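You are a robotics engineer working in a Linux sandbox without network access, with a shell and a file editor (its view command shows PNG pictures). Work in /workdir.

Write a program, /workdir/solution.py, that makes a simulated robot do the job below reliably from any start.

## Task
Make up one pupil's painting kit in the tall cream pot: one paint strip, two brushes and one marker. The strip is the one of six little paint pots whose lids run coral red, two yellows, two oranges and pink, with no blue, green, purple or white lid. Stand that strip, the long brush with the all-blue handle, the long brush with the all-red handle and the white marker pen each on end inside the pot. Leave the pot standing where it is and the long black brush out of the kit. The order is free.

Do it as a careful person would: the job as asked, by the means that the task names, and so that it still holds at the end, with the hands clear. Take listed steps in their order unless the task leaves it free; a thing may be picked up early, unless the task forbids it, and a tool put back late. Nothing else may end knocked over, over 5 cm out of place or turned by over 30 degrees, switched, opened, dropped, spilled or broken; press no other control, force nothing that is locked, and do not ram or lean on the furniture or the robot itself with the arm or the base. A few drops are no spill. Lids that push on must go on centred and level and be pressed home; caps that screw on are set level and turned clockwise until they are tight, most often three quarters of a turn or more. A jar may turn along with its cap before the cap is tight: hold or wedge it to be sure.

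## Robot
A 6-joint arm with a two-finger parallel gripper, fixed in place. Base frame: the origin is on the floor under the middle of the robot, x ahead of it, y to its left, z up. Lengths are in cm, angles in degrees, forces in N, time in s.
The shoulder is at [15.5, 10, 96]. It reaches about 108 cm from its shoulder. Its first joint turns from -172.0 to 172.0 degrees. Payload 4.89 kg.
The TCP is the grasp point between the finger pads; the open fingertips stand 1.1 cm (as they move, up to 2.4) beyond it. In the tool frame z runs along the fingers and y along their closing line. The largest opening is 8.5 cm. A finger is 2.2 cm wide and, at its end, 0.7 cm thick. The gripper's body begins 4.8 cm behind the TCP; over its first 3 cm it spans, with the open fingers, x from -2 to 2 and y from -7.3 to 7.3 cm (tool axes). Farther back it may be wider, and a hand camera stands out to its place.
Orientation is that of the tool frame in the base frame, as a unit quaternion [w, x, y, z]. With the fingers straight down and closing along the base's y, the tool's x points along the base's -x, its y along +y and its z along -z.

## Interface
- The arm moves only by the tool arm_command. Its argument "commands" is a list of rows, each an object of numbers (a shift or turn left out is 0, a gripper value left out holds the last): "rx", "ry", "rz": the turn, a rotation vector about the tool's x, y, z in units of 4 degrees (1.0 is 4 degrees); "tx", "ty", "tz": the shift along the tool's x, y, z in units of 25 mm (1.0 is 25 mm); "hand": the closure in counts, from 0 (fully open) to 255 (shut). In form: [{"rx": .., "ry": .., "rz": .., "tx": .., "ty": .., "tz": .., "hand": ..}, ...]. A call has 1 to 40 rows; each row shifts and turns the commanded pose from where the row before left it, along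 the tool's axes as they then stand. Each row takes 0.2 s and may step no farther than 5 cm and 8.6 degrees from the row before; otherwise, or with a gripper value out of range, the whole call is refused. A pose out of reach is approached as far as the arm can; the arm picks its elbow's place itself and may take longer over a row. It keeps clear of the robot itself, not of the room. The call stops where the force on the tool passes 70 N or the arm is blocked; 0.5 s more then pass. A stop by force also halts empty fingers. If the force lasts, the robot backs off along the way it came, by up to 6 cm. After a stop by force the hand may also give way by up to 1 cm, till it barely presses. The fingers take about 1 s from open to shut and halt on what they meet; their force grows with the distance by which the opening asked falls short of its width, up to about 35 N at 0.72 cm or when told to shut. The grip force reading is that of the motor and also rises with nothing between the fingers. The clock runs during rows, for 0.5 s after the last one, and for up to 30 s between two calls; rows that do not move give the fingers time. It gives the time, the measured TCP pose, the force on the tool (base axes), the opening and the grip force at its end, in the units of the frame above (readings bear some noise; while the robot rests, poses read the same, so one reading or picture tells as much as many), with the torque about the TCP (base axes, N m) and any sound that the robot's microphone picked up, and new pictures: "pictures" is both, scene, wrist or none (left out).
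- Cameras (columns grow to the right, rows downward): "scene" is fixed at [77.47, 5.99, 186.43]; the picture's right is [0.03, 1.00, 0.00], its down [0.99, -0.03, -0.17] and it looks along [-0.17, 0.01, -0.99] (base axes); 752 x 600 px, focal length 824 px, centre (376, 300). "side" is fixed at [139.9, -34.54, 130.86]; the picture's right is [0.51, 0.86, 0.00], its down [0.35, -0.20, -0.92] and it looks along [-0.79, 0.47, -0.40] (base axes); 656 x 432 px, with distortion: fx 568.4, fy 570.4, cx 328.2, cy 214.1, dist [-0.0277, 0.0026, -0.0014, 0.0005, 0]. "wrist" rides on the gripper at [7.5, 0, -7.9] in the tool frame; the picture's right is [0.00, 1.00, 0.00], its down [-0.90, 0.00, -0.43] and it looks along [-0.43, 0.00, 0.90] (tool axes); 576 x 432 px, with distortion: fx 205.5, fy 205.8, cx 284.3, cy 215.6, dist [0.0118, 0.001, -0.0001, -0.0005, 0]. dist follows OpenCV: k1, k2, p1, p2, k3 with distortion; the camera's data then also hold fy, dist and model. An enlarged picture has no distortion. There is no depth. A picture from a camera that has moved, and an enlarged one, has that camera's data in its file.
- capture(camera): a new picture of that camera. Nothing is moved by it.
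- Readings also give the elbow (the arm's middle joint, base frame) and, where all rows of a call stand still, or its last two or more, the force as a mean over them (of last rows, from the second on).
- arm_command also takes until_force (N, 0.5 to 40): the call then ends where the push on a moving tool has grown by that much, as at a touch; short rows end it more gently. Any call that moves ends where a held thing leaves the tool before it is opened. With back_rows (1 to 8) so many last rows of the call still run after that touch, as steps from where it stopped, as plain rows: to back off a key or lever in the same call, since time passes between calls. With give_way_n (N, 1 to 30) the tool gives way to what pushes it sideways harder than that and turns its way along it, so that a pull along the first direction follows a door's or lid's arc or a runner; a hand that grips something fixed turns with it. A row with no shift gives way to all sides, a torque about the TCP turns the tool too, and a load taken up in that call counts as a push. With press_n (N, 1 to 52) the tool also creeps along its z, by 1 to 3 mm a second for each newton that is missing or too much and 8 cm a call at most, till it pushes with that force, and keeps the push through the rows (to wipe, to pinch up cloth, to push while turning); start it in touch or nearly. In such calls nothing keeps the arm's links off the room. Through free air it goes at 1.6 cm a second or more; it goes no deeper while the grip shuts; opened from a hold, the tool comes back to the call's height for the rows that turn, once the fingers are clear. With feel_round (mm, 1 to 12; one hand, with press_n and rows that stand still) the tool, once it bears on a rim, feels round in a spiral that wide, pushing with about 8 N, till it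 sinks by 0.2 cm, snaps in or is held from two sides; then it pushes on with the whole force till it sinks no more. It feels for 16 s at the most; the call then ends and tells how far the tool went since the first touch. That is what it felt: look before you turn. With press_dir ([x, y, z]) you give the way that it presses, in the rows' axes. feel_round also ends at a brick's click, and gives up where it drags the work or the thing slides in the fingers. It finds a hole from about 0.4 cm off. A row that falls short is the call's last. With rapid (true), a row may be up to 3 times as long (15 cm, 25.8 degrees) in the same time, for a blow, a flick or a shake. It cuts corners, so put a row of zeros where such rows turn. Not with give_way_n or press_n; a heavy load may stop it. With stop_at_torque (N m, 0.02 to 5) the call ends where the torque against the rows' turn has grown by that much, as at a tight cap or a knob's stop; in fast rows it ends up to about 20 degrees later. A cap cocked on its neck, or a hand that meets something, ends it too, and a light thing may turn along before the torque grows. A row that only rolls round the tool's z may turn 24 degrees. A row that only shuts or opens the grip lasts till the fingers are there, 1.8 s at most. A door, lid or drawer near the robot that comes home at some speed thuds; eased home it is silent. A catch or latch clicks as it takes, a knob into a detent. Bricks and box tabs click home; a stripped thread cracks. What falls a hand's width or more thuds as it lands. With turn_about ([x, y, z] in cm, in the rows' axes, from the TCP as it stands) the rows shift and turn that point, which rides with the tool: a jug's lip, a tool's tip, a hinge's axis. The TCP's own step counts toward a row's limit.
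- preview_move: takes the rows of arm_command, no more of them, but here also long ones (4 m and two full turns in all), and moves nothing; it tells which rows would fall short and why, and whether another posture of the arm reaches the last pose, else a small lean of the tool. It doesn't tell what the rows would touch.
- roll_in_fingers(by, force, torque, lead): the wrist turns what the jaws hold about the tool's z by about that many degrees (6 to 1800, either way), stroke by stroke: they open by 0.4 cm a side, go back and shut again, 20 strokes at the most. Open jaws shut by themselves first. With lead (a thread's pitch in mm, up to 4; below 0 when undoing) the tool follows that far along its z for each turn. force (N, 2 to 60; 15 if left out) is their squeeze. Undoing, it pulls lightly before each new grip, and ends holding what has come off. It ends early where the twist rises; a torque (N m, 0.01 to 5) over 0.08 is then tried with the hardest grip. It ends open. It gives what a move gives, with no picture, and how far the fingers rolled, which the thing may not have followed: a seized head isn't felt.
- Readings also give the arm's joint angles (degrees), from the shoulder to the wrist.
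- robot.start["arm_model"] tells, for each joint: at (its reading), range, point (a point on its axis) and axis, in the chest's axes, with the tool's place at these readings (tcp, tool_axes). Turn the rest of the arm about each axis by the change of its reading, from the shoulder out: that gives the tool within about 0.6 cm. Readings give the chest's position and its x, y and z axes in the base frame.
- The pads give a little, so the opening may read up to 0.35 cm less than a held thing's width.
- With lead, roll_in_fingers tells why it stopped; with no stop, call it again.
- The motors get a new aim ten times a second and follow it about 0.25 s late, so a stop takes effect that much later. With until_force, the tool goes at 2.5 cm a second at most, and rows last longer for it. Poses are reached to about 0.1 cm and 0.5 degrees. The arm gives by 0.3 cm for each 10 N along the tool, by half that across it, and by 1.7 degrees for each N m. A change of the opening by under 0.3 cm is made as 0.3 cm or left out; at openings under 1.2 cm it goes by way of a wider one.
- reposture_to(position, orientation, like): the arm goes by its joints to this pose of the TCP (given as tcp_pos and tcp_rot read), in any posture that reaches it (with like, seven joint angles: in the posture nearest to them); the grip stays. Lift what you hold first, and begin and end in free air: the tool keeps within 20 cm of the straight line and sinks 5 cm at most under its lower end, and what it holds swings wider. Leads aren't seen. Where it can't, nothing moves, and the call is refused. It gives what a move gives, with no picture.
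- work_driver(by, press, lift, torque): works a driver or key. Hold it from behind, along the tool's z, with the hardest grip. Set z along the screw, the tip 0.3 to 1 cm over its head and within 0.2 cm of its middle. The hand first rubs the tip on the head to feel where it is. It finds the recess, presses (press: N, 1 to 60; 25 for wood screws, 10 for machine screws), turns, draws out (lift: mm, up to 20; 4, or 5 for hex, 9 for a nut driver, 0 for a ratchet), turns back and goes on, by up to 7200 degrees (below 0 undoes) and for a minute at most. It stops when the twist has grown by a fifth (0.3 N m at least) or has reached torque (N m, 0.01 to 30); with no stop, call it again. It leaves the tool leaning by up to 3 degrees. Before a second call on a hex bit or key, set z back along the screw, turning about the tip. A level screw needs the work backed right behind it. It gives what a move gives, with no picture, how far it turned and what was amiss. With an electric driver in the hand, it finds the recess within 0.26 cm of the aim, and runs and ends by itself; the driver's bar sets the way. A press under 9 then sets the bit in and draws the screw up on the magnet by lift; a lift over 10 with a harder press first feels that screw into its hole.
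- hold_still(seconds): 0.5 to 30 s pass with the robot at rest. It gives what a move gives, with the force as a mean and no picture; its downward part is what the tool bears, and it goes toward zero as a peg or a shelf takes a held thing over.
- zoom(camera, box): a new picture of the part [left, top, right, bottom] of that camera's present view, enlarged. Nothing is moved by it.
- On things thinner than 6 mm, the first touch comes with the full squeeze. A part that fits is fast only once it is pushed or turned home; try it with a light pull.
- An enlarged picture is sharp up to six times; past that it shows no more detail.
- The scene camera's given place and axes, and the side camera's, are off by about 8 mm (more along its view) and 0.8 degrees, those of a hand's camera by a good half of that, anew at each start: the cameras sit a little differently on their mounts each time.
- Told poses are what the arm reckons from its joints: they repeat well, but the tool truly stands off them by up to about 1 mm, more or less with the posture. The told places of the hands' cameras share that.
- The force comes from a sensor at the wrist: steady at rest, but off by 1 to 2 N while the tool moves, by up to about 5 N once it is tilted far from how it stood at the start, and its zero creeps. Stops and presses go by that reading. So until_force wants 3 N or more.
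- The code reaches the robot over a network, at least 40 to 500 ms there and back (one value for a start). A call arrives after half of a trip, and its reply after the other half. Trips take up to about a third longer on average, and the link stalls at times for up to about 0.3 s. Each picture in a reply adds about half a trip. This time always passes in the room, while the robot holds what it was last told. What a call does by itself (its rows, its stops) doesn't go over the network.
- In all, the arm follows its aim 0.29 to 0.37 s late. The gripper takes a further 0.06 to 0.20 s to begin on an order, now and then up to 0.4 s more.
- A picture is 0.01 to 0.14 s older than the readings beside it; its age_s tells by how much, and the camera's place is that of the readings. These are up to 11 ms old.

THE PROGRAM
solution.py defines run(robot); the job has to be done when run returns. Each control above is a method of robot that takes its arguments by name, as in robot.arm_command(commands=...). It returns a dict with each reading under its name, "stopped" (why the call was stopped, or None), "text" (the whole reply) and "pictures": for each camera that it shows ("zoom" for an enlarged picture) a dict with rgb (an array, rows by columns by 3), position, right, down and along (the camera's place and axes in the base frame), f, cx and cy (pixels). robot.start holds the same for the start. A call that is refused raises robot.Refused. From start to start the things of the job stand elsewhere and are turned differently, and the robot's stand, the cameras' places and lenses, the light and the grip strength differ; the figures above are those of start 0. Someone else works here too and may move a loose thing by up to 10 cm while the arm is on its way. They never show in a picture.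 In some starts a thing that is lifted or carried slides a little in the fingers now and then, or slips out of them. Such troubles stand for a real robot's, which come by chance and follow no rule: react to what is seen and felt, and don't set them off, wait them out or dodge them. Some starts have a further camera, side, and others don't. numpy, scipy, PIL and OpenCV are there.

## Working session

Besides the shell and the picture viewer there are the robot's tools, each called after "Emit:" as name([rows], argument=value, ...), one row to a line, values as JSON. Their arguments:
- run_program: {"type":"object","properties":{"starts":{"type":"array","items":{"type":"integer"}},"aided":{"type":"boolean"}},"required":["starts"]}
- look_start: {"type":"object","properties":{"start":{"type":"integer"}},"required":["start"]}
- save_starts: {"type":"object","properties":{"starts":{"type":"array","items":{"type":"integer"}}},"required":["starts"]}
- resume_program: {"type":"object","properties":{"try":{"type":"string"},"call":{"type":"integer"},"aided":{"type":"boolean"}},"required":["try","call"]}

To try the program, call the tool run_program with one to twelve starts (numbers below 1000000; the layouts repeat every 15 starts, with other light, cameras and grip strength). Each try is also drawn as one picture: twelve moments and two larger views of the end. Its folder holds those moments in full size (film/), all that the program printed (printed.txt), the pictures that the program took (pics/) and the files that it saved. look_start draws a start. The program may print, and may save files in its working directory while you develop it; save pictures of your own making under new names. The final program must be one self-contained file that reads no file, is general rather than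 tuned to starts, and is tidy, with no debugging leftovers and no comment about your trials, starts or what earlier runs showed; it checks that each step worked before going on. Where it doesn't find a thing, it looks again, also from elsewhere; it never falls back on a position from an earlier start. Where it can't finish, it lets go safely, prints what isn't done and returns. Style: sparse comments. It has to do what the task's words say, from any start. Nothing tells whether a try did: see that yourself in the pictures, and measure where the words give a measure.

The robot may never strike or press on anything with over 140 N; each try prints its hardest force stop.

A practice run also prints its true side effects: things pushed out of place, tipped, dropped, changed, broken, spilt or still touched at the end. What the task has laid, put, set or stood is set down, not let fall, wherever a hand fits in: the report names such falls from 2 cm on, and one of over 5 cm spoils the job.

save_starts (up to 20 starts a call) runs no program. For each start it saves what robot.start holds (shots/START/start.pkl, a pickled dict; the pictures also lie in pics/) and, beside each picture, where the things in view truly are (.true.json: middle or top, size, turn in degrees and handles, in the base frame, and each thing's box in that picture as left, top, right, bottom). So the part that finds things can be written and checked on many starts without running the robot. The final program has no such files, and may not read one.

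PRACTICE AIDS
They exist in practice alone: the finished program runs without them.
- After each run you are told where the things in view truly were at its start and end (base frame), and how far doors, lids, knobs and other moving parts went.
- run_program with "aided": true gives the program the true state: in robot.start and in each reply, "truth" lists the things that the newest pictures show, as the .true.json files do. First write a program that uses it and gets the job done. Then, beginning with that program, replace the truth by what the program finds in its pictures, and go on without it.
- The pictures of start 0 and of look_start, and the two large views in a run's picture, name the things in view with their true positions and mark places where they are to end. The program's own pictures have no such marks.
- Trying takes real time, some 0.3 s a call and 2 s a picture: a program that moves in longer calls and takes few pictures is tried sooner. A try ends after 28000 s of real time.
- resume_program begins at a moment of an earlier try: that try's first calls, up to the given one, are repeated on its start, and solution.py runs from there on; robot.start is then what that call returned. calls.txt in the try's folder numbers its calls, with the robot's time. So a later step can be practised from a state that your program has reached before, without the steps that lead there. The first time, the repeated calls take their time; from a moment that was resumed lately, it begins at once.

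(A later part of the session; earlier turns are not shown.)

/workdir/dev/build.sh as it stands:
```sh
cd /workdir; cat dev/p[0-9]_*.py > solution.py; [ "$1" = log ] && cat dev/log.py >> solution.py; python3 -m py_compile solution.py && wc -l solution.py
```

Emit:
run_program(starts=[0,1,4,5,7,12], aided=true)

```text
start 0: the program ran to its end; ended at 688 s after 338 calls; force stops 0; side effects: brush red was dropped, not set down; brush blue was dropped, not set down; picture: runs/021_start0/film.png
truly, at the start (base frame, cm): warm paint strip middle [64.1, -19.0, 75.8], turned -65.0 degrees; brush pot middle [66.7, 13.4, 80.0], turned 99.0 degrees; blue round brush middle [85.2, 31.5, 75.5], turned -130.0 degrees; red round brush middle [82.2, 34.2, 75.5], turned -130.0 degrees; white marker pen middle [74.0, -11.1, 75.7], turned -118.0 degrees; lemon paint lid middle [62.3, -15.2, 76.7], turned to -0.0 degrees (shut 0.0, open 150.0); yellow paint lid middle [63.5, -17.8, 76.7], turned to -0.0 degrees (shut 0.0, open 150.0); coral paint lid middle [61.1, -12.6, 76.7], turned to -0.0 degrees (shut 0.0, open 150.0); amber paint lid middle [64.7, -20.3, 76.7], turned to -0.0 degrees (shut 0.0, open 150.0); orange paint lid middle [65.9, -22.9, 76.7], turned to -0.0 degrees (shut 0.0, open 150.0); pink paint lid middle [67.1, -25.5, 76.7], turned to -0.0 degrees (shut 0.0, open 150.0)
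truly, at the end (base frame, cm): warm paint strip middle [68.0, 12.5, 83.2], turned -70.0 degrees; brush pot middle [66.7, 13.4, 80.0], turned 99.0 degrees; blue round brush middle [65.2, 11.2, 85.0], turned -100.0 degrees; red round brush middle [66.8, 16.1, 85.2], turned 44.0 degrees; white marker pen middle [66.5, 11.6, 82.6], turned -91.0 degrees; pink paint lid middle [69.3, 10.9, 90.1], turned to -0.0 degrees (shut 0.0, open 150.0); orange paint lid middle [68.9, 11.8, 87.4], turned to -0.0 degrees (shut 0.0, open 150.0); amber paint lid middle [68.6, 12.8, 84.8], turned to -0.0 degrees (shut 0.0, open 150.0); yellow paint lid middle [68.2, 13.7, 82.2], turned to -0.0 degrees (shut 0.0, open 150.0); lemon paint lid middle [67.8, 14.7, 79.5], turned to -0.0 degrees (shut 0.0, open 150.0); coral paint lid middle [67.5, 15.7, 76.9], turned to -0.0 degrees (shut 0.0, open 150.0); sponge middle [60.8, 28.3, 76.6]; leaf canvas block middle [90.5, 11.3, 75.8], turned -47.0 degrees; black round brush middle [79.1, 37.0, 75.5], turned -130.0 degrees
truly, parts that move: lemon paint lid turns from 0 (shut) to 150 (open) degrees: -0 at the start, -0 to -0 on the way, -0 at the end; yellow paint lid turns from 0 (shut) to 150 (open) degrees: -0 at the start, -0 to -0 on the way, -0 at the end; coral paint lid turns from 0 (shut) to 150 (open) degrees: -0 at the start, -0 to -0 on the way, -0 at the end; amber paint lid turns from 0 (shut) to 150 (open) degrees: -0 at the start, -0 to -0 on the way, -0 at the end; orange paint lid turns from 0 (shut) to 150 (open) degrees: -0 at the start, -0 to -0 on the way, -0 at the end; pink paint lid turns from 0 (shut) to 150 (open) degrees: -0 at the start, -0 to 0.1 on the way, -0 at the end; ink pad lid turns from 0 (shut) to 175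 (open) degrees: 175 at the start, 175 to 175 on the way, 175 at the end
white marker: it slipped out of the fingers
paint strip: it slipped out of the fingers
blue brush: it slipped out of the fingers
red brush: it slipped out of the fingers
the kit stands in the pot
 cpu 144

start 1: the program ran to its end; ended at 746 s after 312 calls; force stops 0; side effects: none; picture: runs/021_start1/film.png
truly, at the start (base frame, cm): warm paint strip middle [73.0, 2.5, 75.8], turned 93.0 degrees; brush pot middle [63.6, 21.6, 80.0], turned 96.0 degrees; blue round brush middle [81.0, 33.5, 75.5], turned -135.0 degrees; red round brush middle [78.6, 37.8, 75.5], turned -130.0 degrees; white marker pen middle [84.6, -30.4, 75.7], turned 17.0 degrees; yellow paint lid middle [73.2, 1.1, 76.7], turned to -0.0 degrees (shut 0.0, open 150.0); lemon paint lid middle [73.3, -1.8, 76.7], turned to -0.0 degrees (shut 0.0, open 150.0); amber paint lid middle [73.0, 3.9, 76.7], turned to -0.0 degrees (shut 0.0, open 150.0); coral paint lid middle [73.5, -4.6, 76.7], turned to -0.0 degrees (shut 0.0, open 150.0); orange paint lid middle [72.9, 6.7, 76.7], turned to -0.0 degrees (shut 0.0, open 150.0); pink paint lid middle [72.7, 9.6, 76.7], turned to -0.0 degrees (shut 0.0, open 150.0)
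truly, at the end (base frame, cm): warm paint strip middle [63.4, 23.6, 83.6], turned -114.0 degrees; brush pot middle [63.6, 21.7, 80.0], turned 96.0 degrees; blue round brush middle [66.4, 21.0, 86.1], turned -22.0 degrees; red round brush middle [65.7, 23.1, 84.6], turned 44.0 degrees; white marker pen middle [65.1, 20.3, 82.6], turned 152.0 degrees; coral paint lid middle [63.9, 23.8, 90.7], turned to -0.0 degrees (shut 0.0, open 150.0); lemon paint lid middle [63.7, 23.4, 87.9], turned to -0.0 degrees (shut 0.0, open 150.0); yellow paint lid middle [63.5, 22.9, 85.1], turned to -0.0 degrees (shut 0.0, open 150.0); amber paint lid middle [63.3, 22.5, 82.3], turned to -0.0 degrees (shut 0.0, open 150.0); orange paint lid middle [63.1, 22.0, 79.5], turned to -0.0 degrees (shut 0.0, open 150.0); pink paint lid middle [62.9, 21.6, 76.7], turned to 0.0 degrees (shut 0.0, open 150.0); sponge middle [57.3, 31.8, 76.6]; leaf canvas block middle [87.0, 14.9, 75.8], turned -47.0 degrees; black round brush middle [75.6, 40.5, 75.5], turned -130.0 degrees; rubber stamp middle [61.5, 44.6, 78.9], turned -45.0 degrees
truly, parts that move: yellow paint lid turns from 0 (shut) to 150 (open) degrees: -0 at the start, -0 to -0 on the way, -0 at the end; lemon paint lid turns from 0 (shut) to 150 (open) degrees: -0 at the start, -0 to 0.2 on the way, -0 at the end; amber paint lid turns from 0 (shut) to 150 (open) degrees: -0 at the start, -0 to -0 on the way, -0 at the end; coral paint lid turns from 0 (shut) to 150 (open) degrees: -0 at the start, -0 to -0 on the way, -0 at the end; orange paint lid turns from 0 (shut) to 150 (open) degrees: -0 at the start, -0 to -0 on the way, -0 at the end; pink paint lid turns from 0 (shut) to 150 (open) degrees: -0 at the start, -0 to -0 on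 the way, 0 at the end; ink pad lid turns from 0 (shut) to 175 (open) degrees: 175 at the start, 175 to 175 on the way, 175 at the end
white marker: it slipped out of the fingers
paint strip: it slipped out of the fingers
blue brush: it slipped out of the fingers
red brush: it slipped out of the fingers
the kit stands in the pot
 cpu 143

start 4: the program ran to its end; ended at 627 s after 320 calls; force stops 0; side effects: none; picture: runs/021_start4/film.png
truly, at the start (base frame, cm): warm paint strip middle [47.0, -20.0, 75.8], turned -59.0 degrees; brush pot middle [59.4, -20.6, 80.0], turned 64.0 degrees; blue round brush middle [77.5, -18.0, 75.5], turned -175.0 degrees; red round brush middle [89.1, -2.5, 75.5], turned 18.0 degrees; white marker pen middle [40.8, -78.4, 75.7], turned 123.0 degrees; pink paint lid middle [50.5, -26.1, 76.7], turned to -0.0 degrees (shut 0.0, open 150.0); orange paint lid middle [49.1, -23.7, 76.7], turned to -0.0 degrees (shut 0.0, open 150.0); amber paint lid middle [47.7, -21.3, 76.7], turned to -0.0 degrees (shut 0.0, open 150.0); yellow paint lid middle [46.2, -18.8, 76.7], turned to -0.0 degrees (shut 0.0, open 150.0); lemon paint lid middle [44.8, -16.4, 76.7], turned to -0.0 degrees (shut 0.0, open 150.0); sponge middle [58.0, -3.0, 76.6]; leaf canvas block middle [67.0, -36.0, 75.8], turned -92.0 degrees; coral paint lid middle [43.3, -14.0, 76.7], turned to -0.0 degrees (shut 0.0, open 150.0); black round brush middle [77.1, -9.8, 75.5], turned -175.0 degrees; rubber stamp middle [70.0, 3.0, 78.9], turned -90.0 degrees; flower canvas block middle [84.0, -37.0, 75.8], turned -87.0 degrees
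truly, at the end (base frame, cm): warm paint strip middle [59.5, -22.1, 83.0], turned -112.0 degrees; brush pot middle [59.4, -20.6, 80.0], turned 64.0 degrees; blue round brush middle [56.5, -20.5, 85.6], turned -146.0 degrees; red round brush middle [56.7, -19.6, 85.5], turned -149.0 degrees; white marker pen middle [57.4, -21.4, 82.6], turned -162.0 degrees; pink paint lid middle [57.7, -24.2, 89.6], turned to -0.0 degrees (shut 0.0, open 150.0); orange paint lid middle [58.1, -23.2, 87.0], turned to -0.0 degrees (shut 0.0, open 150.0); amber paint lid middle [58.6, -22.1, 84.4], turned to -0.0 degrees (shut 0.0, open 150.0); yellow paint lid middle [59.0, -21.0, 81.8], turned to -0.0 degrees (shut 0.0, open 150.0); lemon paint lid middle [59.5, -19.9, 79.3], turned to -0.0 degrees (shut 0.0, open 150.0); coral paint lid middle [59.9, -18.8, 76.7], turned to 0.0 degrees (shut 0.0, open 150.0); leaf canvas block middle [67.0, -36.0, 75.8], turned -92.0 degrees; sponge middle [58.0, -3.0, 76.6]; black round brush middle [77.1, -9.8, 75.5], turned -175.0 degrees; flower canvas block middle [84.0, -37.0, 75.8], turned -87.0 degrees; green jar lid middle [58.0, -58.0, 80.6], turned -45.0 degrees
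truly, parts that move: pink paint lid turns from 0 (shut) to 150 (open) degrees: -0 at the start, -0 to -0 on the way, -0 at the end; orange paint lid turns from 0 (shut) to 150 (open) degrees: -0 at the start, -0 to -0 on the way, -0 at the end; amber paint lid turns from 0 (shut) to 150 (open) degrees: -0 at the start, -0 to -0 on the way, -0 at the end; yellow paint lid turns from 0 (shut) to 150 (open) degrees: -0 at the start, -0 to -0 on the way, -0 at the end; lemon paint lid turns from 0 (shut) to 150 (open) degrees: -0 at the start, -0 to -0 on the way, -0 at the end; coral paint lid turns from 0 (shut) to 150 (open) degrees: -0 at the start, -0 to -0 on the way, 0 at the end; ink pad lid turns from 0 (shut) to 175 (open) degrees: 175 at the start, 175 to 175 on the way, 175 at the end; dryer switch slides from 0 (shut) to 14 (open) mm: 0 at the start, 0 to 0 on the way, 0 at the end
white marker: it slipped out of the fingers
paint strip: it slipped out of the fingers
blue brush: it slipped out of the fingers
red brush: it slipped out of the fingers
the kit stands in the pot
 cpu 147

start 5: the program ran to its end; ended at 602 s after 314 calls; force stops 0; side effects: none; picture: runs/021_start5/film.png
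truly, at the start (base frame, cm): warm paint strip middle [68.3, -23.7, 75.8], turned 35.0 degrees; brush pot middle [70.1, 2.6, 80.0], turned -47.0 degrees; blue round brush middle [81.7, 28.0, 75.5], turned -130.0 degrees; red round brush middle [78.6, 30.7, 75.5], turned -130.0 degrees; white marker pen middle [78.2, -43.4, 75.7], turned 147.0 degrees; coral paint lid middle [62.5, -27.8, 76.7], turned to -0.0 degrees (shut 0.0, open 150.0); lemon paint lid middle [64.9, -26.2, 76.7], turned to -0.0 degrees (shut 0.0, open 150.0); yellow paint lid middle [67.2, -24.6, 76.7], turned to -0.0 degrees (shut 0.0, open 150.0); amber paint lid middle [69.5, -23.0, 76.7], turned to -0.0 degrees (shut 0.0, open 150.0); orange paint lid middle [71.8, -21.4, 76.7], turned to -0.0 degrees (shut 0.0, open 150.0); pink paint lid middle [74.2, -19.8, 76.7], turned to -0.0 degrees (shut 0.0, open 150.0)
truly, at the end (base frame, cm): warm paint strip middle [71.4, 3.7, 83.5], turned -1.0 degrees; brush pot middle [70.1, 2.6, 80.0], turned -47.0 degrees; blue round brush middle [67.7, 1.5, 84.9], turned -175.0 degrees; red round brush middle [71.4, 0.2, 84.9], turned -92.0 degrees; white marker pen middle [68.5, 2.9, 82.5], turned 137.0 degrees; pink paint lid middle [73.0, 2.9, 90.4], turned to -0.0 degrees (shut 0.0, open 150.0); orange paint lid middle [72.2, 2.9, 87.6], turned to -0.0 degrees (shut 0.0, open 150.0); amber paint lid middle [71.5, 2.9, 84.9], turned to -0.0 degrees (shut 0.0, open 150.0); yellow paint lid middle [70.7, 2.9, 82.2], turned to -0.0 degrees (shut 0.0, open 150.0); lemon paint lid middle [70.0, 2.9, 79.4], turned to -0.0 degrees (shut 0.0, open 150.0); coral paint lid middle [69.3, 2.9, 76.7], turned to -0.0 degrees (shut 0.0, open 150.0); leaf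 canvas block middle [87.0, 7.8, 75.8], turned -47.0 degrees; green jar lid middle [96.2, -14.1, 80.6], turned 0.0 degrees; green paint jar middle [96.2, -14.1, 78.0], turned 0.0 degrees; yellow jar lid middle [104.1, -7.9, 80.6], turned 9.0 degrees
truly, parts that move: coral paint lid turns from 0 (shut) to 150 (open) degrees: -0 at the start, -0 to -0 on the way, -0 at the end; lemon paint lid turns from 0 (shut) to 150 (open) degrees: -0 at the start, -0 to -0 on the way, -0 at the end; yellow paint lid turns from 0 (shut) to 150 (open) degrees: -0 at the start, -0 to -0 on the way, -0 at the end; amber paint lid turns from 0 (shut) to 150 (open) degrees: -0 at the start, -0 to -0 on the way, -0 at the end; orange paint lid turns from 0 (shut) to 150 (open) degrees: -0 at the start, -0 to 0.1 on the way, -0 at the end; pink paint lid turns from 0 (shut) to 150 (open) degrees: -0 at the start, -0 to -0 on the way, -0 at the end; ink pad lid turns from 0 (shut) to 175 (open) degrees: 175 at the start, 175 to 175 on the way, 175 at the end
white marker: it slipped out of the fingers
paint strip: it slipped out of the fingers
blue brush: it slipped out of the fingers
red brush: it slipped out of the fingers
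the kit stands in the pot
 cpu 140

start 7: the program ran to its end; ended at 597 s after 314 calls; force stops 0; side effects: none; picture: runs/021_start7/film.png
truly, at the start (base frame, cm): warm paint strip middle [76.2, -13.5, 75.8], turned -169.0 degrees; brush pot middle [78.6, 3.5, 80.0], turned 110.0 degrees; blue round brush middle [82.9, 30.1, 75.5], turned 43.0 degrees; red round brush middle [75.6, 33.9, 75.5], turned 38.0 degrees; white marker pen middle [63.9, -13.7, 75.7], turned -140.0 degrees; sponge middle [57.3, 31.8, 76.6]; leaf canvas block middle [87.0, 14.9, 75.8], turned -47.0 degrees; rubber stamp middle [61.5, 44.6, 78.9], turned -45.0 degrees; black round brush middle [75.6, 40.5, 75.5], turned -130.0 degrees; pink paint lid middle [69.2, -14.7, 76.7], turned to -0.0 degrees (shut 0.0, open 150.0); orange paint lid middle [72.0, -14.2, 76.7], turned to -0.0 degrees (shut 0.0, open 150.0); index card middle [48.8, 43.1, 75.1], turned -135.0 degrees; amber paint lid middle [74.8, -13.7, 76.7], turned to -0.0 degrees (shut 0.0, open 150.0); yellow paint lid middle [77.5, -13.2, 76.7], turned to -0.0 degrees (shut 0.0, open 150.0); lemon paint lid middle [80.3, -12.6, 76.7], turned to -0.0 degrees (shut 0.0, open 150.0)
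truly, at the end (base frame, cm): warm paint strip middle [78.1, 2.0, 83.3], turned -66.0 degrees; brush pot middle [78.6, 3.5, 80.0], turned 110.0 degrees; blue round brush middle [81.2, 2.9, 85.0], turned -37.0 degrees; red round brush middle [81.4, 3.7, 85.6], turned -51.0 degrees; white marker pen middle [80.2, 2.4, 82.6], turned -66.0 degrees; pink paint lid middle [79.7, 0.5, 90.1], turned to -0.0 degrees (shut 0.0, open 150.0); orange paint lid middle [79.3, 1.4, 87.4], turned to -0.0 degrees (shut 0.0, open 150.0); amber paint lid middle [78.9, 2.2, 84.7], turned to -0.0 degrees (shut 0.0, open 150.0); yellow paint lid middle [78.5, 3.1, 82.1], turned to -0.0 degrees (shut 0.0, open 150.0); lemon paint lid middle [78.1, 3.9, 79.4], turned to -0.0 degrees (shut 0.0, open 150.0); green jar lid middle [96.2, -7.1, 80.6], turned 0.0 degrees; coral paint lid middle [77.7, 4.8, 76.7], turned to -0.0 degrees (shut 0.0, open 150.0); green paint jar middle [96.2, -7.1, 78.0], turned 0.0 degrees; yellow jar lid middle [104.1, -0.8, 80.6], turned 9.0 degrees; leaf canvas block middle [87.0, 14.9, 75.8], turned -47.0 degrees; yellow paint jar middle [104.1, -0.8, 78.0], turned 9.0 degrees
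truly, parts that move: pink paint lid turns from 0 (shut) to 150 (open) degrees: -0 at the start, -0 to -0 on the way, -0 at the end; orange paint lid turns from 0 (shut) to 150 (open) degrees: -0 at the start, -0 to -0 on the way, -0 at the end; amber paint lid turns from 0 (shut) to 150 (open) degrees: -0 at the start, -0 to -0 on the way, -0 at the end; yellow paint lid turns from 0 (shut) to 150 (open) degrees: -0 at the start, -0 to -0 on the way, -0 at the end; lemon paint lid turns from 0 (shut) to 150 (open) degrees: -0 at the start, -0 to -0 on the way, -0 at the end; coral paint lid turns from 0 (shut) to 150 (open) degrees: -0 at the start, -0 to -0 on the way, -0 at the end; ink pad lid turns from 0 (shut) to 175 (open) degrees: 175 at the start, 175 to 175 on the way, 175 at the end
white marker: it slipped out of the fingers
paint strip: it slipped out of the fingers
blue brush: it slipped out of the fingers
red brush: it slipped out of the fingers
the kit stands in the pot
 cpu 143

start 12: the program ran to its end; ended at 629 s after 309 calls; force stops 0; side effects: none; picture: runs/021_start12/film.png
truly, at the start (base frame, cm): warm paint strip middle [57.5, 19.2, 75.8], turned -158.0 degrees; brush pot middle [51.5, 31.5, 80.0], turned 125.0 degrees; blue round brush middle [67.5, 49.1, 75.5], turned -130.0 degrees; red round brush middle [64.5, 51.9, 75.5], turned -130.0 degrees; white marker pen middle [82.8, -20.2, 75.7], turned 0.0 degrees; amber paint lid middle [56.2, 18.7, 76.7], turned to -0.0 degrees (shut 0.0, open 150.0); orange paint lid middle [53.5, 17.6, 76.7], turned to -0.0 degrees (shut 0.0, open 150.0); yellow paint lid middle [58.8, 19.8, 76.7], turned to -0.0 degrees (shut 0.0, open 150.0); pink paint lid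 middle [50.9, 16.5, 76.7], turned to -0.0 degrees (shut 0.0, open 150.0); lemon paint lid middle [61.4, 20.8, 76.7], turned to -0.0 degrees (shut 0.0, open 150.0); coral paint lid middle [64.0, 21.9, 76.7], turned to -0.0 degrees (shut 0.0, open 150.0); leaf canvas block middle [72.8, 29.0, 75.8], turned -47.0 degrees; green jar lid middle [82.0, 7.1, 80.6], turned 0.0 degrees; green paint jar middle [82.0, 7.1, 78.0], turned 0.0 degrees; sponge middle [43.1, 46.0, 76.6]
truly, at the end (base frame, cm): warm paint strip middle [50.1, 30.8, 83.3], turned 61.0 degrees; brush pot middle [51.5, 31.5, 80.0], turned 125.0 degrees; blue round brush middle [52.5, 29.1, 84.9], turned -88.0 degrees; red round brush middle [53.2, 29.4, 85.1], turned -89.0 degrees; white marker pen middle [51.4, 29.7, 82.6], turned 86.0 degrees; coral paint lid middle [48.7, 29.5, 90.2], turned to -0.0 degrees (shut 0.0, open 150.0); lemon paint lid middle [49.1, 30.4, 87.5], turned to -0.0 degrees (shut 0.0, open 150.0); yellow paint lid middle [49.6, 31.2, 84.9], turned to -0.0 degrees (shut 0.0, open 150.0); amber paint lid middle [50.0, 32.0, 82.2], turned to -0.0 degrees (shut 0.0, open 150.0); orange paint lid middle [50.5, 32.9, 79.5], turned to -0.0 degrees (shut 0.0, open 150.0); pink paint lid middle [50.9, 33.7, 76.9], turned to -0.0 degrees (shut 0.0, open 150.0); leaf canvas block middle [72.8, 29.0, 75.8], turned -47.0 degrees; sponge middle [43.1, 46.0, 76.6]; black round brush middle [61.5, 54.7, 75.5], turned -130.0 degrees; rubber stamp middle [47.4, 58.7, 78.9], turned -45.0 degrees
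truly, parts that move: amber paint lid turns from 0 (shut) to 150 (open) degrees: -0 at the start, -0 to -0 on the way, -0 at the end; orange paint lid turns from 0 (shut) to 150 (open) degrees: -0 at the start, -0 to -0 on the way, -0 at the end; yellow paint lid turns from 0 (shut) to 150 (open) degrees: -0 at the start, -0 to -0 on the way, -0 at the end; pink paint lid turns from 0 (shut) to 150 (open) degrees: -0 at the start, -0 to -0 on the way, -0 at the end; lemon paint lid turns from 0 (shut) to 150 (open) degrees: -0 at the start, -0 to -0 on the way, -0 at the end; coral paint lid turns from 0 (shut) to 150 (open) degrees: -0 at the start, -0 to -0 on the way, -0 at the end; ink pad lid turns from 0 (shut) to 175 (open) degrees: 175 at the start, 175 to 175 on the way, 175 at the end
white marker: it slipped out of the fingers
paint strip: it slipped out of the fingers
blue brush: it slipped out of the fingers
red brush: it slipped out of the fingers
the kit stands in the pot
 cpu 143
```

```bash
cd /workdir; for s in 0 1 4 5 7 12; do echo == $s; awk '/HOOK drop/{print substr($0,index($0,"drop"),90); n=$5" "$6; w=1; next} w&&index($0,"lying 3 "n){print "     ->",substr($0,index($0,"mid"),60); w=0}' runs/021_start$s/log.txt; grep -c "foot=-1, hold=1[56]\|foot=-1, hold=13.8\|foot=-1, hold=12.5" runs/021_start$s/log.txt; done; sh dev/build.sh; awk 'length>120' solution.py; cp solution.py dev/final_v2.txt
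```

```text
== 0
drop white marker at [78.1  17.39 91.85 69.46  7.62 96.94]
     -> mid [67.6   3.78 75.67] az 56 el 0 low 75.7 sc 0.94 | err [-
drop paint strip at [74.14 16.6  90.81 73.24  1.24 96.21]
     -> mid [72.65 -3.64 75.79] az -71 el 0 low 75.8 sc 0.85 | err [
drop blue brush at [ 81.15  24.72  96.82  73.89  10.89 111.  ]
     -> mid [71.28  2.78 75.4 ] az -115 el 0 low 75.4 sc 0.64 | err 
drop red brush at [ 63.31  23.29  94.6   49.86  12.39 105.96]
     -> mid [44.95  4.65 75.18] az -131 el 0 low 75.2 sc 0.56 | err 
0
== 1
drop white marker at [ 99.22 -20.05  87.3   85.9  -24.35  87.58]
     -> mid [ 90.12 -23.76  75.59] az -161 el 1 low 75.5 sc 0.95 | e
drop paint strip at [73.34 -5.78 87.87 72.86 10.51 87.89]
     -> mid [72.12  1.6  75.79] az 76 el 0 low 75.8 sc 0.65 | err [ 
drop blue brush at [85.04 22.39 96.69 66.19 13.36 99.61]
     -> mid [66.85 16.2  75.29] az -156 el 1 low 75.2 sc 0.61 | err 
drop red brush at [85.22 45.61 85.47 71.99 29.69 85.66]
     -> mid [78.13 37.01 75.3 ] az -129 el 1 low 75.2 sc 0.65 | err 
0
== 4
drop white marker at [ 45.83 -84.51  82.14  38.18 -72.79  82.4 ]
     -> mid [ 41.66 -78.2   75.59] az -56 el 1 low 75.5 sc 0.91 | er
drop paint strip at [ 43.5  -13.4  105.58  50.14 -28.28 105.25]
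     -> mid [ 41.24 -14.74  75.8 ] az -85 el 0 low 75.8 sc 0.73 | er
drop blue brush at [ 70.91 -19.51  94.74  59.16 -19.67 112.26]
     -> mid [ 58.09 -12.29  75.17] az 177 el 0 low 75.2 sc 0.66 | er
drop red brush at [79.67 -5.8  85.65 99.32  0.74 85.59]
     -> mid [90.48 -2.58 75.35] az 19 el 0 low 75.3 sc 0.75 | err [ 
0
== 5
drop white marker at [ 83.88 -29.56  90.05  70.15 -28.92  92.72]
     -> mid [ 73.49 -32.5   75.48] az -168 el 0 low 75.5 sc 0.78 | e
drop paint strip at [ 67.05 -22.88  83.09  80.55 -13.74  83.03]
     -> mid [ 72.64 -23.33  75.81] az 38 el 0 low 75.8 sc 0.48 | err
drop blue brush at [88.39 36.06 81.92 74.99 19.76 82.12]
     -> mid [81.56 27.45 75.3 ] az -129 el 1 low 75.2 sc 0.66 | err 
drop red brush at [85.4   9.51 98.65 65.99  2.34 98.13]
     -> mid [73.08 15.8  75.42] az 161 el 0 low 75.4 sc 0.65 | err [
0
== 7
drop white marker at [ 70.81 -10.39  87.8   80.73  -0.54  88.61]
     -> mid [77.61 -5.56 75.63] az -142 el 0 low 75.6 sc 0.94 | err 
drop paint strip at [84.32 -6.07 84.82 68.35 -9.32 84.77]
     -> mid [78.31 -7.07 75.58] az -157 el 0 low 75.6 sc 0.57 | err 
drop blue brush at [72.57 16.95 89.46 90.73 26.74 93.89]
     -> mid [82.78 25.99 75.51] az 11 el 1 low 75.4 sc 0.54 | err [ 
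drop red brush at [67.66 27.52 82.12 83.87 40.4  82.13]
     -> mid [76.17 34.24 75.41] az 38 el 0 low 75.4 sc 0.79 | err [ 
0
== 12
drop white marker at [71.41 -2.02 92.74 85.12  0.58 91.64]
     -> mid [74.91 -3.81 75.6 ] az -166 el 1 low 75.5 sc 0.95 | err 
drop paint strip at [65.26 22.15 84.25 50.19 15.93 84.24]
     -> mid [57.09 18.65 75.8 ] az -164 el 0 low 75.8 sc 0.67 | err 
drop blue brush at [74.34 57.09 81.97 61.   40.74 81.96]
     -> mid [67.85 48.02 75.37] az -128 el 0 low 75.3 sc 0.56 | err 
drop red brush at [70.96 58.5  88.51 57.73 42.71 90.56]
     -> mid [63.74 49.64 75.28] az -129 el 1 low 75.2 sc 0.69 | err 
0
1296 solution.py
```

Emit:
run_program(starts=[2010,2011,2012,2013,2014,2015,2016,2017])

```text
start 2010: the program ran to its end; ended at 325 s after 160 calls; force stops 0; side effects: none; picture: runs/022_start2010/film.png
truly, at the start (base frame, cm): warm paint strip middle [64.1, -19.0, 75.8], turned -65.0 degrees; brush pot middle [66.7, 13.4, 80.0], turned 99.0 degrees; blue round brush middle [85.2, 31.5, 75.5], turned -130.0 degrees; red round brush middle [82.2, 34.2, 75.5], turned -130.0 degrees; white marker pen middle [74.0, -11.1, 75.7], turned -118.0 degrees; coral paint lid middle [61.1, -12.6, 76.7], turned to -0.0 degrees (shut 0.0, open 150.0); lemon paint lid middle [62.3, -15.2, 76.7], turned to -0.0 degrees (shut 0.0, open 150.0); yellow paint lid middle [63.5, -17.8, 76.7], turned to -0.0 degrees (shut 0.0, open 150.0); amber paint lid middle [64.7, -20.3, 76.7], turned to -0.0 degrees (shut 0.0, open 150.0); orange paint lid middle [65.9, -22.9, 76.7], turned to -0.0 degrees (shut 0.0, open 150.0); pink paint lid middle [67.1, -25.5, 76.7], turned to -0.0 degrees (shut 0.0, open 150.0)
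truly, at the end (base frame, cm): warm paint strip middle [65.4, 13.8, 83.3], turned -32.0 degrees; brush pot middle [66.7, 13.4, 80.0], turned 99.0 degrees; blue round brush middle [67.6, 11.1, 85.0], turned -88.0 degrees; red round brush middle [68.5, 11.3, 85.0], turned -86.0 degrees; white marker pen middle [66.4, 15.4, 82.6], turned -92.0 degrees; coral paint lid middle [63.6, 14.4, 90.2], turned to -0.0 degrees (shut 0.0, open 150.0); lemon paint lid middle [64.5, 13.9, 87.5], turned to -0.0 degrees (shut 0.0, open 150.0); yellow paint lid middle [65.4, 13.3, 84.9], turned to -0.0 degrees (shut 0.0, open 150.0); amber paint lid middle [66.2, 12.8, 82.3], turned to -0.0 degrees (shut 0.0, open 150.0); orange paint lid middle [67.1, 12.2, 79.6], turned to -0.0 degrees (shut 0.0, open 150.0); pink paint lid middle [68.0, 11.7, 77.0], turned to -0.0 degrees (shut 0.0, open 150.0); leaf canvas block middle [90.5, 11.3, 75.8], turned -47.0 degrees; sponge middle [60.8, 28.3, 76.6]; black round brush middle [79.1, 37.0, 75.5], turned -130.0 degrees
truly, parts that move: coral paint lid turns from 0 (shut) to 150 (open) degrees: -0 at the start, -0 to -0 on the way, -0 at the end; lemon paint lid turns from 0 (shut) to 150 (open) degrees: -0 at the start, -0 to 0.2 on the way, -0 at the end; yellow paint lid turns from 0 (shut) to 150 (open) degrees: -0 at the start, -0 to -0 on the way, -0 at the end; amber paint lid turns from 0 (shut) to 150 (open) degrees: -0 at the start, -0 to -0 on the way, -0 at the end; orange paint lid turns from 0 (shut) to 150 (open) degrees: -0 at the start, -0 to -0 on the way, -0 at the end; pink paint lid turns from 0 (shut) to 150 (open) degrees: -0 at the start, -0 to -0 on the way, -0 at the end; ink pad lid turns from 0 (shut) to 175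 (open) degrees: 175 at the start, 175 to 175 on the way, 175 at the end
the kit stands in the pot

start 2011: the program ran to its end; ended at 381 s after 162 calls; force stops 0; side effects: none; picture: runs/022_start2011/film.png
truly, at the start (base frame, cm): warm paint strip middle [73.0, 2.5, 75.8], turned 93.0 degrees; brush pot middle [63.6, 21.6, 80.0], turned 96.0 degrees; blue round brush middle [81.0, 33.5, 75.5], turned -135.0 degrees; red round brush middle [78.6, 37.8, 75.5], turned -130.0 degrees; white marker pen middle [84.6, -30.4, 75.7], turned 17.0 degrees
truly, at the end (base frame, cm): warm paint strip middle [65.2, 21.2, 83.3], turned -47.0 degrees; brush pot middle [63.6, 21.7, 80.0], turned 96.0 degrees; blue round brush middle [61.7, 19.5, 86.0], turned -113.0 degrees; red round brush middle [64.6, 24.0, 84.8], turned 41.0 degrees; white marker pen middle [63.1, 19.8, 82.6], turned 61.0 degrees; pink paint lid middle [66.2, 19.6, 90.2], turned to -0.0 degrees (shut 0.0, open 150.0); orange paint lid middle [65.5, 20.4, 87.5], turned to -0.0 degrees (shut 0.0, open 150.0); amber paint lid middle [64.7, 21.1, 84.9], turned to -0.0 degrees (shut 0.0, open 150.0); yellow paint lid middle [64.0, 21.9, 82.3], turned to 0.0 degrees (shut 0.0, open 150.0); lemon paint lid middle [63.3, 22.6, 79.6], turned to -0.0 degrees (shut 0.0, open 150.0); coral paint lid middle [62.6, 23.4, 77.0], turned to -0.0 degrees (shut 0.0, open 150.0); sponge middle [57.3, 31.8, 76.6]; leaf canvas block middle [87.0, 14.9, 75.8], turned -47.0 degrees; black round brush middle [75.6, 40.5, 75.5], turned -130.0 degrees; rubber stamp middle [61.5, 44.6, 78.9], turned -45.0 degrees
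truly, parts that move: pink paint lid turns from 0 (shut) to 150 (open) degrees: -0 at the start, -0 to -0 on the way, -0 at the end; orange paint lid turns from 0 (shut) to 150 (open) degrees: -0 at the start, -0 to -0 on the way, -0 at the end; amber paint lid turns from 0 (shut) to 150 (open) degrees: -0 at the start, -0 to -0 on the way, -0 at the end; yellow paint lid turns from 0 (shut) to 150 (open) degrees: -0 at the start, -0 to -0 on the way, 0 at the end; lemon paint lid turns from 0 (shut) to 150 (open) degrees: -0 at the start, -0 to -0 on the way, -0 at the end; coral paint lid turns from 0 (shut) to 150 (open) degrees: -0 at the start, -0 to -0 on the way, -0 at the end; ink pad lid turns from 0 (shut) to 175 (open) degrees: 175 at the start, 175 to 175 on the way, 175 at the end
the kit stands in the pot

start 2012: the program ran to its end; ended at 328 s after 161 calls; force stops 0; side effects: none; picture: runs/022_start2012/film.png
truly, at the start (base frame, cm): warm paint strip middle [63.4, -21.7, 75.8], turned -73.0 degrees; brush pot middle [64.0, 12.0, 80.0], turned 101.0 degrees; blue round brush middle [81.7, 28.0, 75.5], turned -130.0 degrees; red round brush middle [70.2, 36.0, 75.5], turned -146.0 degrees; white marker pen middle [87.3, -32.3, 75.7], turned -31.0 degrees; amber paint lid middle [63.8, -23.1, 76.7], turned to -0.0 degrees (shut 0.0, open 150.0); orange paint lid middle [64.6, -25.8, 76.7], turned to -0.0 degrees (shut 0.0, open 150.0); yellow paint lid middle [63.0, -20.4, 76.7], turned to -0.0 degrees (shut 0.0, open 150.0); pink paint lid middle [65.4, -28.5, 76.7], turned to -0.0 degrees (shut 0.0, open 150.0); lemon paint lid middle [62.1, -17.6, 76.7], turned to -0.0 degrees (shut 0.0, open 150.0); coral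 paint lid middle [61.3, -14.9, 76.7], turned to -0.0 degrees (shut 0.0, open 150.0)
truly, at the end (base frame, cm): warm paint strip middle [65.4, 12.9, 83.5], turned -3.0 degrees; brush pot middle [64.0, 12.0, 80.0], turned 101.0 degrees; blue round brush middle [65.8, 9.9, 85.2], turned -18.0 degrees; red round brush middle [64.1, 9.3, 84.9], turned -57.0 degrees; white marker pen middle [65.7, 11.1, 82.6], turned 177.0 degrees; pink paint lid middle [66.2, 13.2, 90.6], turned to -0.0 degrees (shut 0.0, open 150.0); orange paint lid middle [65.6, 13.2, 87.8], turned to -0.0 degrees (shut 0.0, open 150.0); amber paint lid middle [64.9, 13.3, 85.1], turned to -0.0 degrees (shut 0.0, open 150.0); yellow paint lid middle [64.3, 13.3, 82.3], turned to -0.0 degrees (shut 0.0, open 150.0); lemon paint lid middle [63.7, 13.3, 79.6], turned to -0.0 degrees (shut 0.0, open 150.0); coral paint lid middle [63.0, 13.4, 76.8], turned to -0.0 degrees (shut 0.0, open 150.0); sponge middle [57.3, 24.8, 76.6]; leaf canvas block middle [87.0, 7.8, 75.8], turned -47.0 degrees; black round brush middle [75.6, 33.5, 75.5], turned -130.0 degrees; rubber stamp middle [61.5, 37.5, 78.9], turned -45.0 degrees
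truly, parts that move: amber paint lid turns from 0 (shut) to 150 (open) degrees: -0 at the start, -0 to -0 on the way, -0 at the end; orange paint lid turns from 0 (shut) to 150 (open) degrees: -0 at the start, -0 to -0 on the way, -0 at the end; yellow paint lid turns from 0 (shut) to 150 (open) degrees: -0 at the start, -0 to -0 on the way, -0 at the end; pink paint lid turns from 0 (shut) to 150 (open) degrees: -0 at the start, -0 to -0 on the way, -0 at the end; lemon paint lid turns from 0 (shut) to 150 (open) degrees: -0 at the start, -0 to -0 on the way, -0 at the end; coral paint lid turns from 0 (shut) to 150 (open) degrees: -0 at the start, -0 to -0 on the way, -0 at the end; ink pad lid turns from 0 (shut) to 175 (open) degrees: 175 at the start, 175 to 175 on the way, 175 at the end
the kit stands in the pot

start 2013: the program ran to its end; ended at 323 s after 159 calls; force stops 0; side effects: none; picture: runs/022_start2013/film.png
truly, at the start (base frame, cm): warm paint strip middle [65.3, -15.6, 75.8], turned -137.0 degrees; brush pot middle [70.0, 6.5, 80.0], turned 163.0 degrees; blue round brush middle [78.1, 31.5, 75.5], turned -130.0 degrees; red round brush middle [80.9, 26.7, 75.5], turned 39.0 degrees; white marker pen middle [79.6, -16.4, 75.7], turned -135.0 degrees; pink paint lid middle [60.0, -20.4, 76.7], turned to -0.0 degrees (shut 0.0, open 150.0); orange paint lid middle [62.1, -18.4, 76.7], turned to -0.0 degrees (shut 0.0, open 150.0); amber paint lid middle [64.2, -16.5, 76.7], turned to -0.0 degrees (shut 0.0, open 150.0); yellow paint lid middle [66.3, -14.6, 76.7], turned to -0.0 degrees (shut 0.0, open 150.0); lemon paint lid middle [68.3, -12.7, 76.7], turned to -0.0 degrees (shut 0.0, open 150.0); coral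 paint lid middle [70.4, -10.8, 76.7], turned to -0.0 degrees (shut 0.0, open 150.0)
truly, at the end (base frame, cm): warm paint strip middle [68.5, 5.7, 83.4], turned -110.0 degrees; brush pot middle [69.9, 6.7, 80.0], turned 163.0 degrees; blue round brush middle [70.9, 4.2, 85.0], turned -93.0 degrees; red round brush middle [71.6, 4.5, 85.5], turned -103.0 degrees; white marker pen middle [69.9, 4.8, 82.6], turned -103.0 degrees; pink paint lid middle [68.3, 4.4, 90.4], turned to -0.0 degrees (shut 0.0, open 150.0); orange paint lid middle [68.6, 5.2, 87.7], turned to -0.0 degrees (shut 0.0, open 150.0); amber paint lid middle [68.8, 6.0, 85.0], turned to -0.0 degrees (shut 0.0, open 150.0); yellow paint lid middle [69.1, 6.8, 82.3], turned to -0.0 degrees (shut 0.0, open 150.0); lemon paint lid middle [69.4, 7.6, 79.6], turned to -0.0 degrees (shut 0.0, open 150.0); coral paint lid middle [69.7, 8.4, 76.9], turned to -0.0 degrees (shut 0.0, open 150.0); leaf canvas block middle [83.4, 11.3, 75.8], turned -47.0 degrees; green jar lid middle [92.6, -10.6, 80.6], turned 0.0 degrees; yellow jar lid middle [100.6, -4.4, 80.6], turned 9.0 degrees; green paint jar middle [92.6, -10.6, 78.0], turned 0.0 degrees; yellow paint jar middle [100.6, -4.4, 78.0], turned 9.0 degrees
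truly, parts that move: pink paint lid turns from 0 (shut) to 150 (open) degrees: -0 at the start, -0 to -0 on the way, -0 at the end; orange paint lid turns from 0 (shut) to 150 (open) degrees: -0 at the start, -0 to 0.1 on the way, -0 at the end; amber paint lid turns from 0 (shut) to 150 (open) degrees: -0 at the start, -0 to -0 on the way, -0 at the end; yellow paint lid turns from 0 (shut) to 150 (open) degrees: -0 at the start, -0 to -0 on the way, -0 at the end; lemon paint lid turns from 0 (shut) to 150 (open) degrees: -0 at the start, -0 to -0 on the way, -0 at the end; coral paint lid turns from 0 (shut) to 150 (open) degrees: -0 at the start, -0 to -0 on the way, -0 at the end; ink pad lid turns from 0 (shut) to 175 (open) degrees: 175 at the start, 175 to 175 on the way, 175 at the end
the kit stands in the pot

start 2014: the program ran to its end; ended at 387 s after 162 calls; force stops 0; side effects: none; picture: runs/022_start2014/film.png
truly, at the start (base frame, cm): warm paint strip middle [47.0, -20.0, 75.8], turned -59.0 degrees; brush pot middle [59.4, -20.6, 80.0], turned 64.0 degrees; blue round brush middle [77.5, -18.0, 75.5], turned -175.0 degrees; red round brush middle [89.1, -2.5, 75.5], turned 18.0 degrees; white marker pen middle [40.8, -78.4, 75.7], turned 123.0 degrees; sponge middle [58.0, -3.0, 76.6]; yellow paint lid middle [46.2, -18.8, 76.7], turned to -0.0 degrees (shut 0.0, open 150.0); lemon paint lid middle [44.8, -16.4, 76.7], turned to -0.0 degrees (shut 0.0, open 150.0); amber paint lid middle [47.7, -21.3, 76.7], turned to -0.0 degrees (shut 0.0, open 150.0); coral paint lid middle [43.3, -13.9, 76.7], turned to -0.0 degrees (shut 0.0, open 150.0); orange paint lid middle [49.1, -23.7, 76.7], turned to -0.0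 degrees (shut 0.0, open 150.0); rubber stamp middle [70.0, 3.0, 78.9], turned -90.0 degrees; pink paint lid middle [50.6, -26.1, 76.7], turned to -0.0 degrees (shut 0.0, open 150.0); black round brush middle [77.1, -9.8, 75.5], turned -175.0 degrees; index card middle [60.0, 11.0, 75.1], turned -180.0 degrees; ink pad lid middle [79.0, 4.6, 75.9], turned to 175.0 degrees (shut 0.0, open 175.0)
truly, at the end (base frame, cm): warm paint strip middle [58.9, -19.4, 83.1], turned -28.0 degrees; brush pot middle [59.6, -20.6, 80.0], turned 61.0 degrees; blue round brush middle [62.3, -20.6, 84.9], turned 20.0 degrees; red round brush middle [62.3, -21.4, 85.1], turned 23.0 degrees; white marker pen middle [57.8, -21.6, 82.6], turned -120.0 degrees; coral paint lid middle [56.1, -18.9, 89.6], turned to -0.0 degrees (shut 0.0, open 150.0); lemon paint lid middle [57.1, -19.4, 87.0], turned to -0.0 degrees (shut 0.0, open 150.0); yellow paint lid middle [58.1, -20.0, 84.5], turned to -0.0 degrees (shut 0.0, open 150.0); amber paint lid middle [59.1, -20.5, 81.9], turned to -0.0 degrees (shut 0.0, open 150.0); orange paint lid middle [60.1, -21.0, 79.3], turned to -0.0 degrees (shut 0.0, open 150.0); leaf canvas block middle [67.0, -36.0, 75.8], turned -92.0 degrees; sponge middle [58.0, -3.0, 76.6]; black round brush middle [77.1, -9.8, 75.5], turned -175.0 degrees; flower canvas block middle [84.0, -37.0, 75.8], turned -87.0 degrees; green jar lid middle [58.0, -58.0, 80.6], turned -45.0 degrees; rubber stamp middle [70.0, 3.0, 78.9], turned -90.0 degrees
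truly, parts that move: yellow paint lid turns from 0 (shut) to 150 (open) degrees: -0 at the start, -0 to -0 on the way, -0 at the end; lemon paint lid turns from 0 (shut) to 150 (open) degrees: -0 at the start, -0 to -0 on the way, -0 at the end; amber paint lid turns from 0 (shut) to 150 (open) degrees: -0 at the start, -0 to -0 on the way, -0 at the end; coral paint lid turns from 0 (shut) to 150 (open) degrees: -0 at the start, -0 to -0 on the way, -0 at the end; orange paint lid turns from 0 (shut) to 150 (open) degrees: -0 at the start, -0 to -0 on the way, -0 at the end; pink paint lid turns from 0 (shut) to 150 (open) degrees: -0 at the start, -0 to -0 on the way, 0 at the end; ink pad lid turns from 0 (shut) to 175 (open) degrees: 175 at the start, 175 to 175 on the way, 175 at the end; dryer switch slides from 0 (shut) to 14 (open) mm: 0 at the start, 0 to 0 on the way, 0 at the end
the kit stands in the pot

start 2015: the program ran to its end; ended at 318 s after 160 calls; force stops 0; side effects: none; picture: runs/022_start2015/film.png
truly, at the start (base frame, cm): warm paint strip middle [68.3, -23.7, 75.8], turned 35.0 degrees; brush pot middle [70.1, 2.6, 80.0], turned -47.0 degrees; blue round brush middle [81.7, 28.0, 75.5], turned -130.0 degrees; red round brush middle [78.6, 30.7, 75.5], turned -130.0 degrees; white marker pen middle [78.2, -43.4, 75.7], turned 147.0 degrees
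truly, at the end (base frame, cm): warm paint strip middle [71.7, 2.3, 83.3], turned -49.0 degrees; brush pot middle [70.1, 2.6, 80.0], turned -47.0 degrees; blue round brush middle [69.2, 5.0, 85.0], turned 88.0 degrees; red round brush middle [69.9, 1.2, 85.7], turned -21.0 degrees; white marker pen middle [69.9, 0.6, 82.6], turned -107.0 degrees; pink paint lid middle [72.5, 0.4, 90.1], turned to -0.0 degrees (shut 0.0, open 150.0); orange paint lid middle [71.9, 1.2, 87.5], turned to -0.0 degrees (shut 0.0, open 150.0); amber paint lid middle [71.2, 2.0, 84.8], turned to -0.0 degrees (shut 0.0, open 150.0); yellow paint lid middle [70.5, 2.7, 82.2], turned to -0.0 degrees (shut 0.0, open 150.0); lemon paint lid middle [69.8, 3.5, 79.6], turned to -0.0 degrees (shut 0.0, open 150.0); coral paint lid middle [69.2, 4.3, 76.9], turned to -0.0 degrees (shut 0.0, open 150.0); leaf canvas block middle [87.0, 7.8, 75.8], turned -47.0 degrees; green jar lid middle [96.2, -14.1, 80.6], turned 0.0 degrees; green paint jar middle [96.2, -14.1, 78.0], turned 0.0 degrees; yellow jar lid middle [104.1, -7.9, 80.6], turned 9.0 degrees
truly, parts that move: pink paint lid turns from 0 (shut) to 150 (open) degrees: -0 at the start, -0 to -0 on the way, -0 at the end; orange paint lid turns from 0 (shut) to 150 (open) degrees: -0 at the start, -0 to -0 on the way, -0 at the end; amber paint lid turns from 0 (shut) to 150 (open) degrees: -0 at the start, -0 to -0 on the way, -0 at the end; yellow paint lid turns from 0 (shut) to 150 (open) degrees: -0 at the start, -0 to -0 on the way, -0 at the end; lemon paint lid turns from 0 (shut) to 150 (open) degrees: -0 at the start, -0 to -0 on the way, -0 at the end; coral paint lid turns from 0 (shut) to 150 (open) degrees: -0 at the start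, -0 to -0 on the way, -0 at the end; ink pad lid turns from 0 (shut) to 175 (open) degrees: 175 at the start, 175 to 175 on the way, 175 at the end
the kit stands in the pot

start 2016: the program ran to its end; ended at 342 s after 162 calls; force stops 0; side effects: none; picture: runs/022_start2016/film.png
truly, at the start (base frame, cm): warm paint strip middle [63.6, -14.2, 75.8], turned 29.0 degrees; brush pot middle [70.0, 4.7, 80.0], turned -82.0 degrees; blue round brush middle [78.1, 26.0, 75.5], turned -127.0 degrees; red round brush middle [75.1, 34.2, 75.5], turned -130.0 degrees; white marker pen middle [92.9, -26.9, 75.7], turned 118.0 degrees; sponge middle [53.7, 28.3, 76.6]; index card middle [45.2, 39.6, 75.1], turned -135.0 degrees; rubber stamp middle [58.0, 41.0, 78.9], turned -45.0 degrees; ink pad lid middle [63.2, 48.5, 75.9], turned to 175.0 degrees (shut 0.0, open 175.0)
truly, at the end (base frame, cm): warm paint strip middle [71.0, 5.6, 83.3], turned 77.0 degrees; brush pot middle [70.0, 4.7, 80.0], turned -82.0 degrees; blue round brush middle [70.2, 2.1, 84.9], turned -72.0 degrees; red round brush middle [69.4, 2.1, 85.0], turned -69.0 degrees; white marker pen middle [69.9, 6.5, 82.6], turned 110.0 degrees; pink paint lid middle [72.0, 7.0, 90.3], turned to -0.0 degrees (shut 0.0, open 150.0); orange paint lid middle [71.8, 6.1, 87.6], turned to -0.0 degrees (shut 0.0, open 150.0); amber paint lid middle [71.6, 5.3, 84.9], turned to 0.0 degrees (shut 0.0, open 150.0); yellow paint lid middle [71.4, 4.4, 82.2], turned to -0.0 degrees (shut 0.0, open 150.0); lemon paint lid middle [71.2, 3.5, 79.5], turned to -0.0 degrees (shut 0.0, open 150.0); coral paint lid middle [71.0, 2.6, 76.8], turned to -0.0 degrees (shut 0.0, open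 150.0); green jar lid middle [92.6, -10.6, 80.6], turned 0.0 degrees; leaf canvas block middle [83.4, 11.3, 75.8], turned -47.0 degrees; green paint jar middle [92.6, -10.6, 78.0], turned 0.0 degrees; yellow jar lid middle [100.6, -4.4, 80.6], turned 9.0 degrees; yellow paint jar middle [100.6, -4.4, 78.0], turned 9.0 degrees
truly, parts that move: ink pad lid turns from 0 (shut) to 175 (open) degrees: 175 at the start, 175 to 175 on the way, 175 at the end; pink paint lid turns from 0 (shut) to 150 (open) degrees: -0 at the start, -0 to -0 on the way, -0 at the end; orange paint lid turns from 0 (shut) to 150 (open) degrees: -0 at the start, -0 to -0 on the way, -0 at the end; amber paint lid turns from 0 (shut) to 150 (open) degrees: -0 at the start, -0 to -0 on the way, 0 at the end; yellow paint lid turns from 0 (shut) to 150 (open) degrees: -0 at the start, -0 to -0 on the way, -0 at the end; lemon paint lid turns from 0 (shut) to 150 (open) degrees: -0 at the start, -0 to -0 on the way, -0 at the end; coral paint lid turns from 0 (shut) to 150 (open) degrees: -0 at the start, -0 to -0 on the way, -0 at the end
the kit stands in the pot

start 2017: the program ran to its end; ended at 354 s after 159 calls; force stops 0; side effects: none; picture: runs/022_start2017/film.png
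truly, at the start (base frame, cm): warm paint strip middle [76.2, -13.5, 75.8], turned -169.0 degrees; brush pot middle [78.6, 3.5, 80.0], turned 110.0 degrees; blue round brush middle [82.9, 30.1, 75.5], turned 43.0 degrees; red round brush middle [75.6, 33.9, 75.5], turned 38.0 degrees; white marker pen middle [63.9, -13.7, 75.7], turned -140.0 degrees; pink paint lid middle [69.2, -14.7, 76.7], turned to -0.0 degrees (shut 0.0, open 150.0); orange paint lid middle [72.0, -14.2, 76.7], turned to -0.0 degrees (shut 0.0, open 150.0); amber paint lid middle [74.8, -13.7, 76.7], turned to -0.0 degrees (shut 0.0, open 150.0); yellow paint lid middle [77.5, -13.2, 76.7], turned to -0.0 degrees (shut 0.0, open 150.0)
truly, at the end (base frame, cm): warm paint strip middle [80.1, 3.3, 83.3], turned 148.0 degrees; brush pot middle [78.6, 3.7, 80.0], turned 112.0 degrees; blue round brush middle [77.2, 1.2, 86.1], turned -72.0 degrees; red round brush middle [79.2, 6.2, 84.8], turned 51.0 degrees; white marker pen middle [78.5, 1.7, 82.6], turned -95.0 degrees; coral paint lid middle [81.3, 2.1, 90.2], turned to -0.0 degrees (shut 0.0, open 150.0); lemon paint lid middle [80.5, 2.7, 87.6], turned to -0.0 degrees (shut 0.0, open 150.0); yellow paint lid middle [79.6, 3.2, 84.9], turned to -0.0 degrees (shut 0.0, open 150.0); amber paint lid middle [78.8, 3.7, 82.3], turned to -0.0 degrees (shut 0.0, open 150.0); orange paint lid middle [77.9, 4.2, 79.6], turned to -0.0 degrees (shut 0.0, open 150.0); green jar lid middle [96.2, -7.1, 80.6], turned 0.0 degrees; pink paint lid middle [77.1, 4.8, 77.0], turned to -0.0 degrees (shut 0.0, open 150.0); yellow jar lid middle [104.1, -0.8, 80.6], turned 9.0 degrees; green paint jar middle [96.2, -7.1, 78.0], turned 0.0 degrees; leaf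 canvas block middle [87.0, 14.9, 75.8], turned -47.0 degrees; yellow paint jar middle [104.1, -0.8, 78.0], turned 9.0 degrees
truly, parts that move: pink paint lid turns from 0 (shut) to 150 (open) degrees: -0 at the start, -0 to -0 on the way, -0 at the end; orange paint lid turns from 0 (shut) to 150 (open) degrees: -0 at the start, -0 to -0 on the way, -0 at the end; amber paint lid turns from 0 (shut) to 150 (open) degrees: -0 at the start, -0 to -0 on the way, -0 at the end; yellow paint lid turns from 0 (shut) to 150 (open) degrees: -0 at the start, -0 to -0 on the way, -0 at the end; coral paint lid turns from 0 (shut) to 150 (open) degrees: -0 at the start, -0 to -0 on the way, -0 at the end; lemon paint lid turns from 0 (shut) to 150 (open) degrees: -0 at the start, -0 to 0.1 on the way, -0 at the end; ink pad lid turns from 0 (shut) to 175 (open) degrees: 175 at the start, 175 to 175 on the way, 175 at the end
the kit stands in the pot
```

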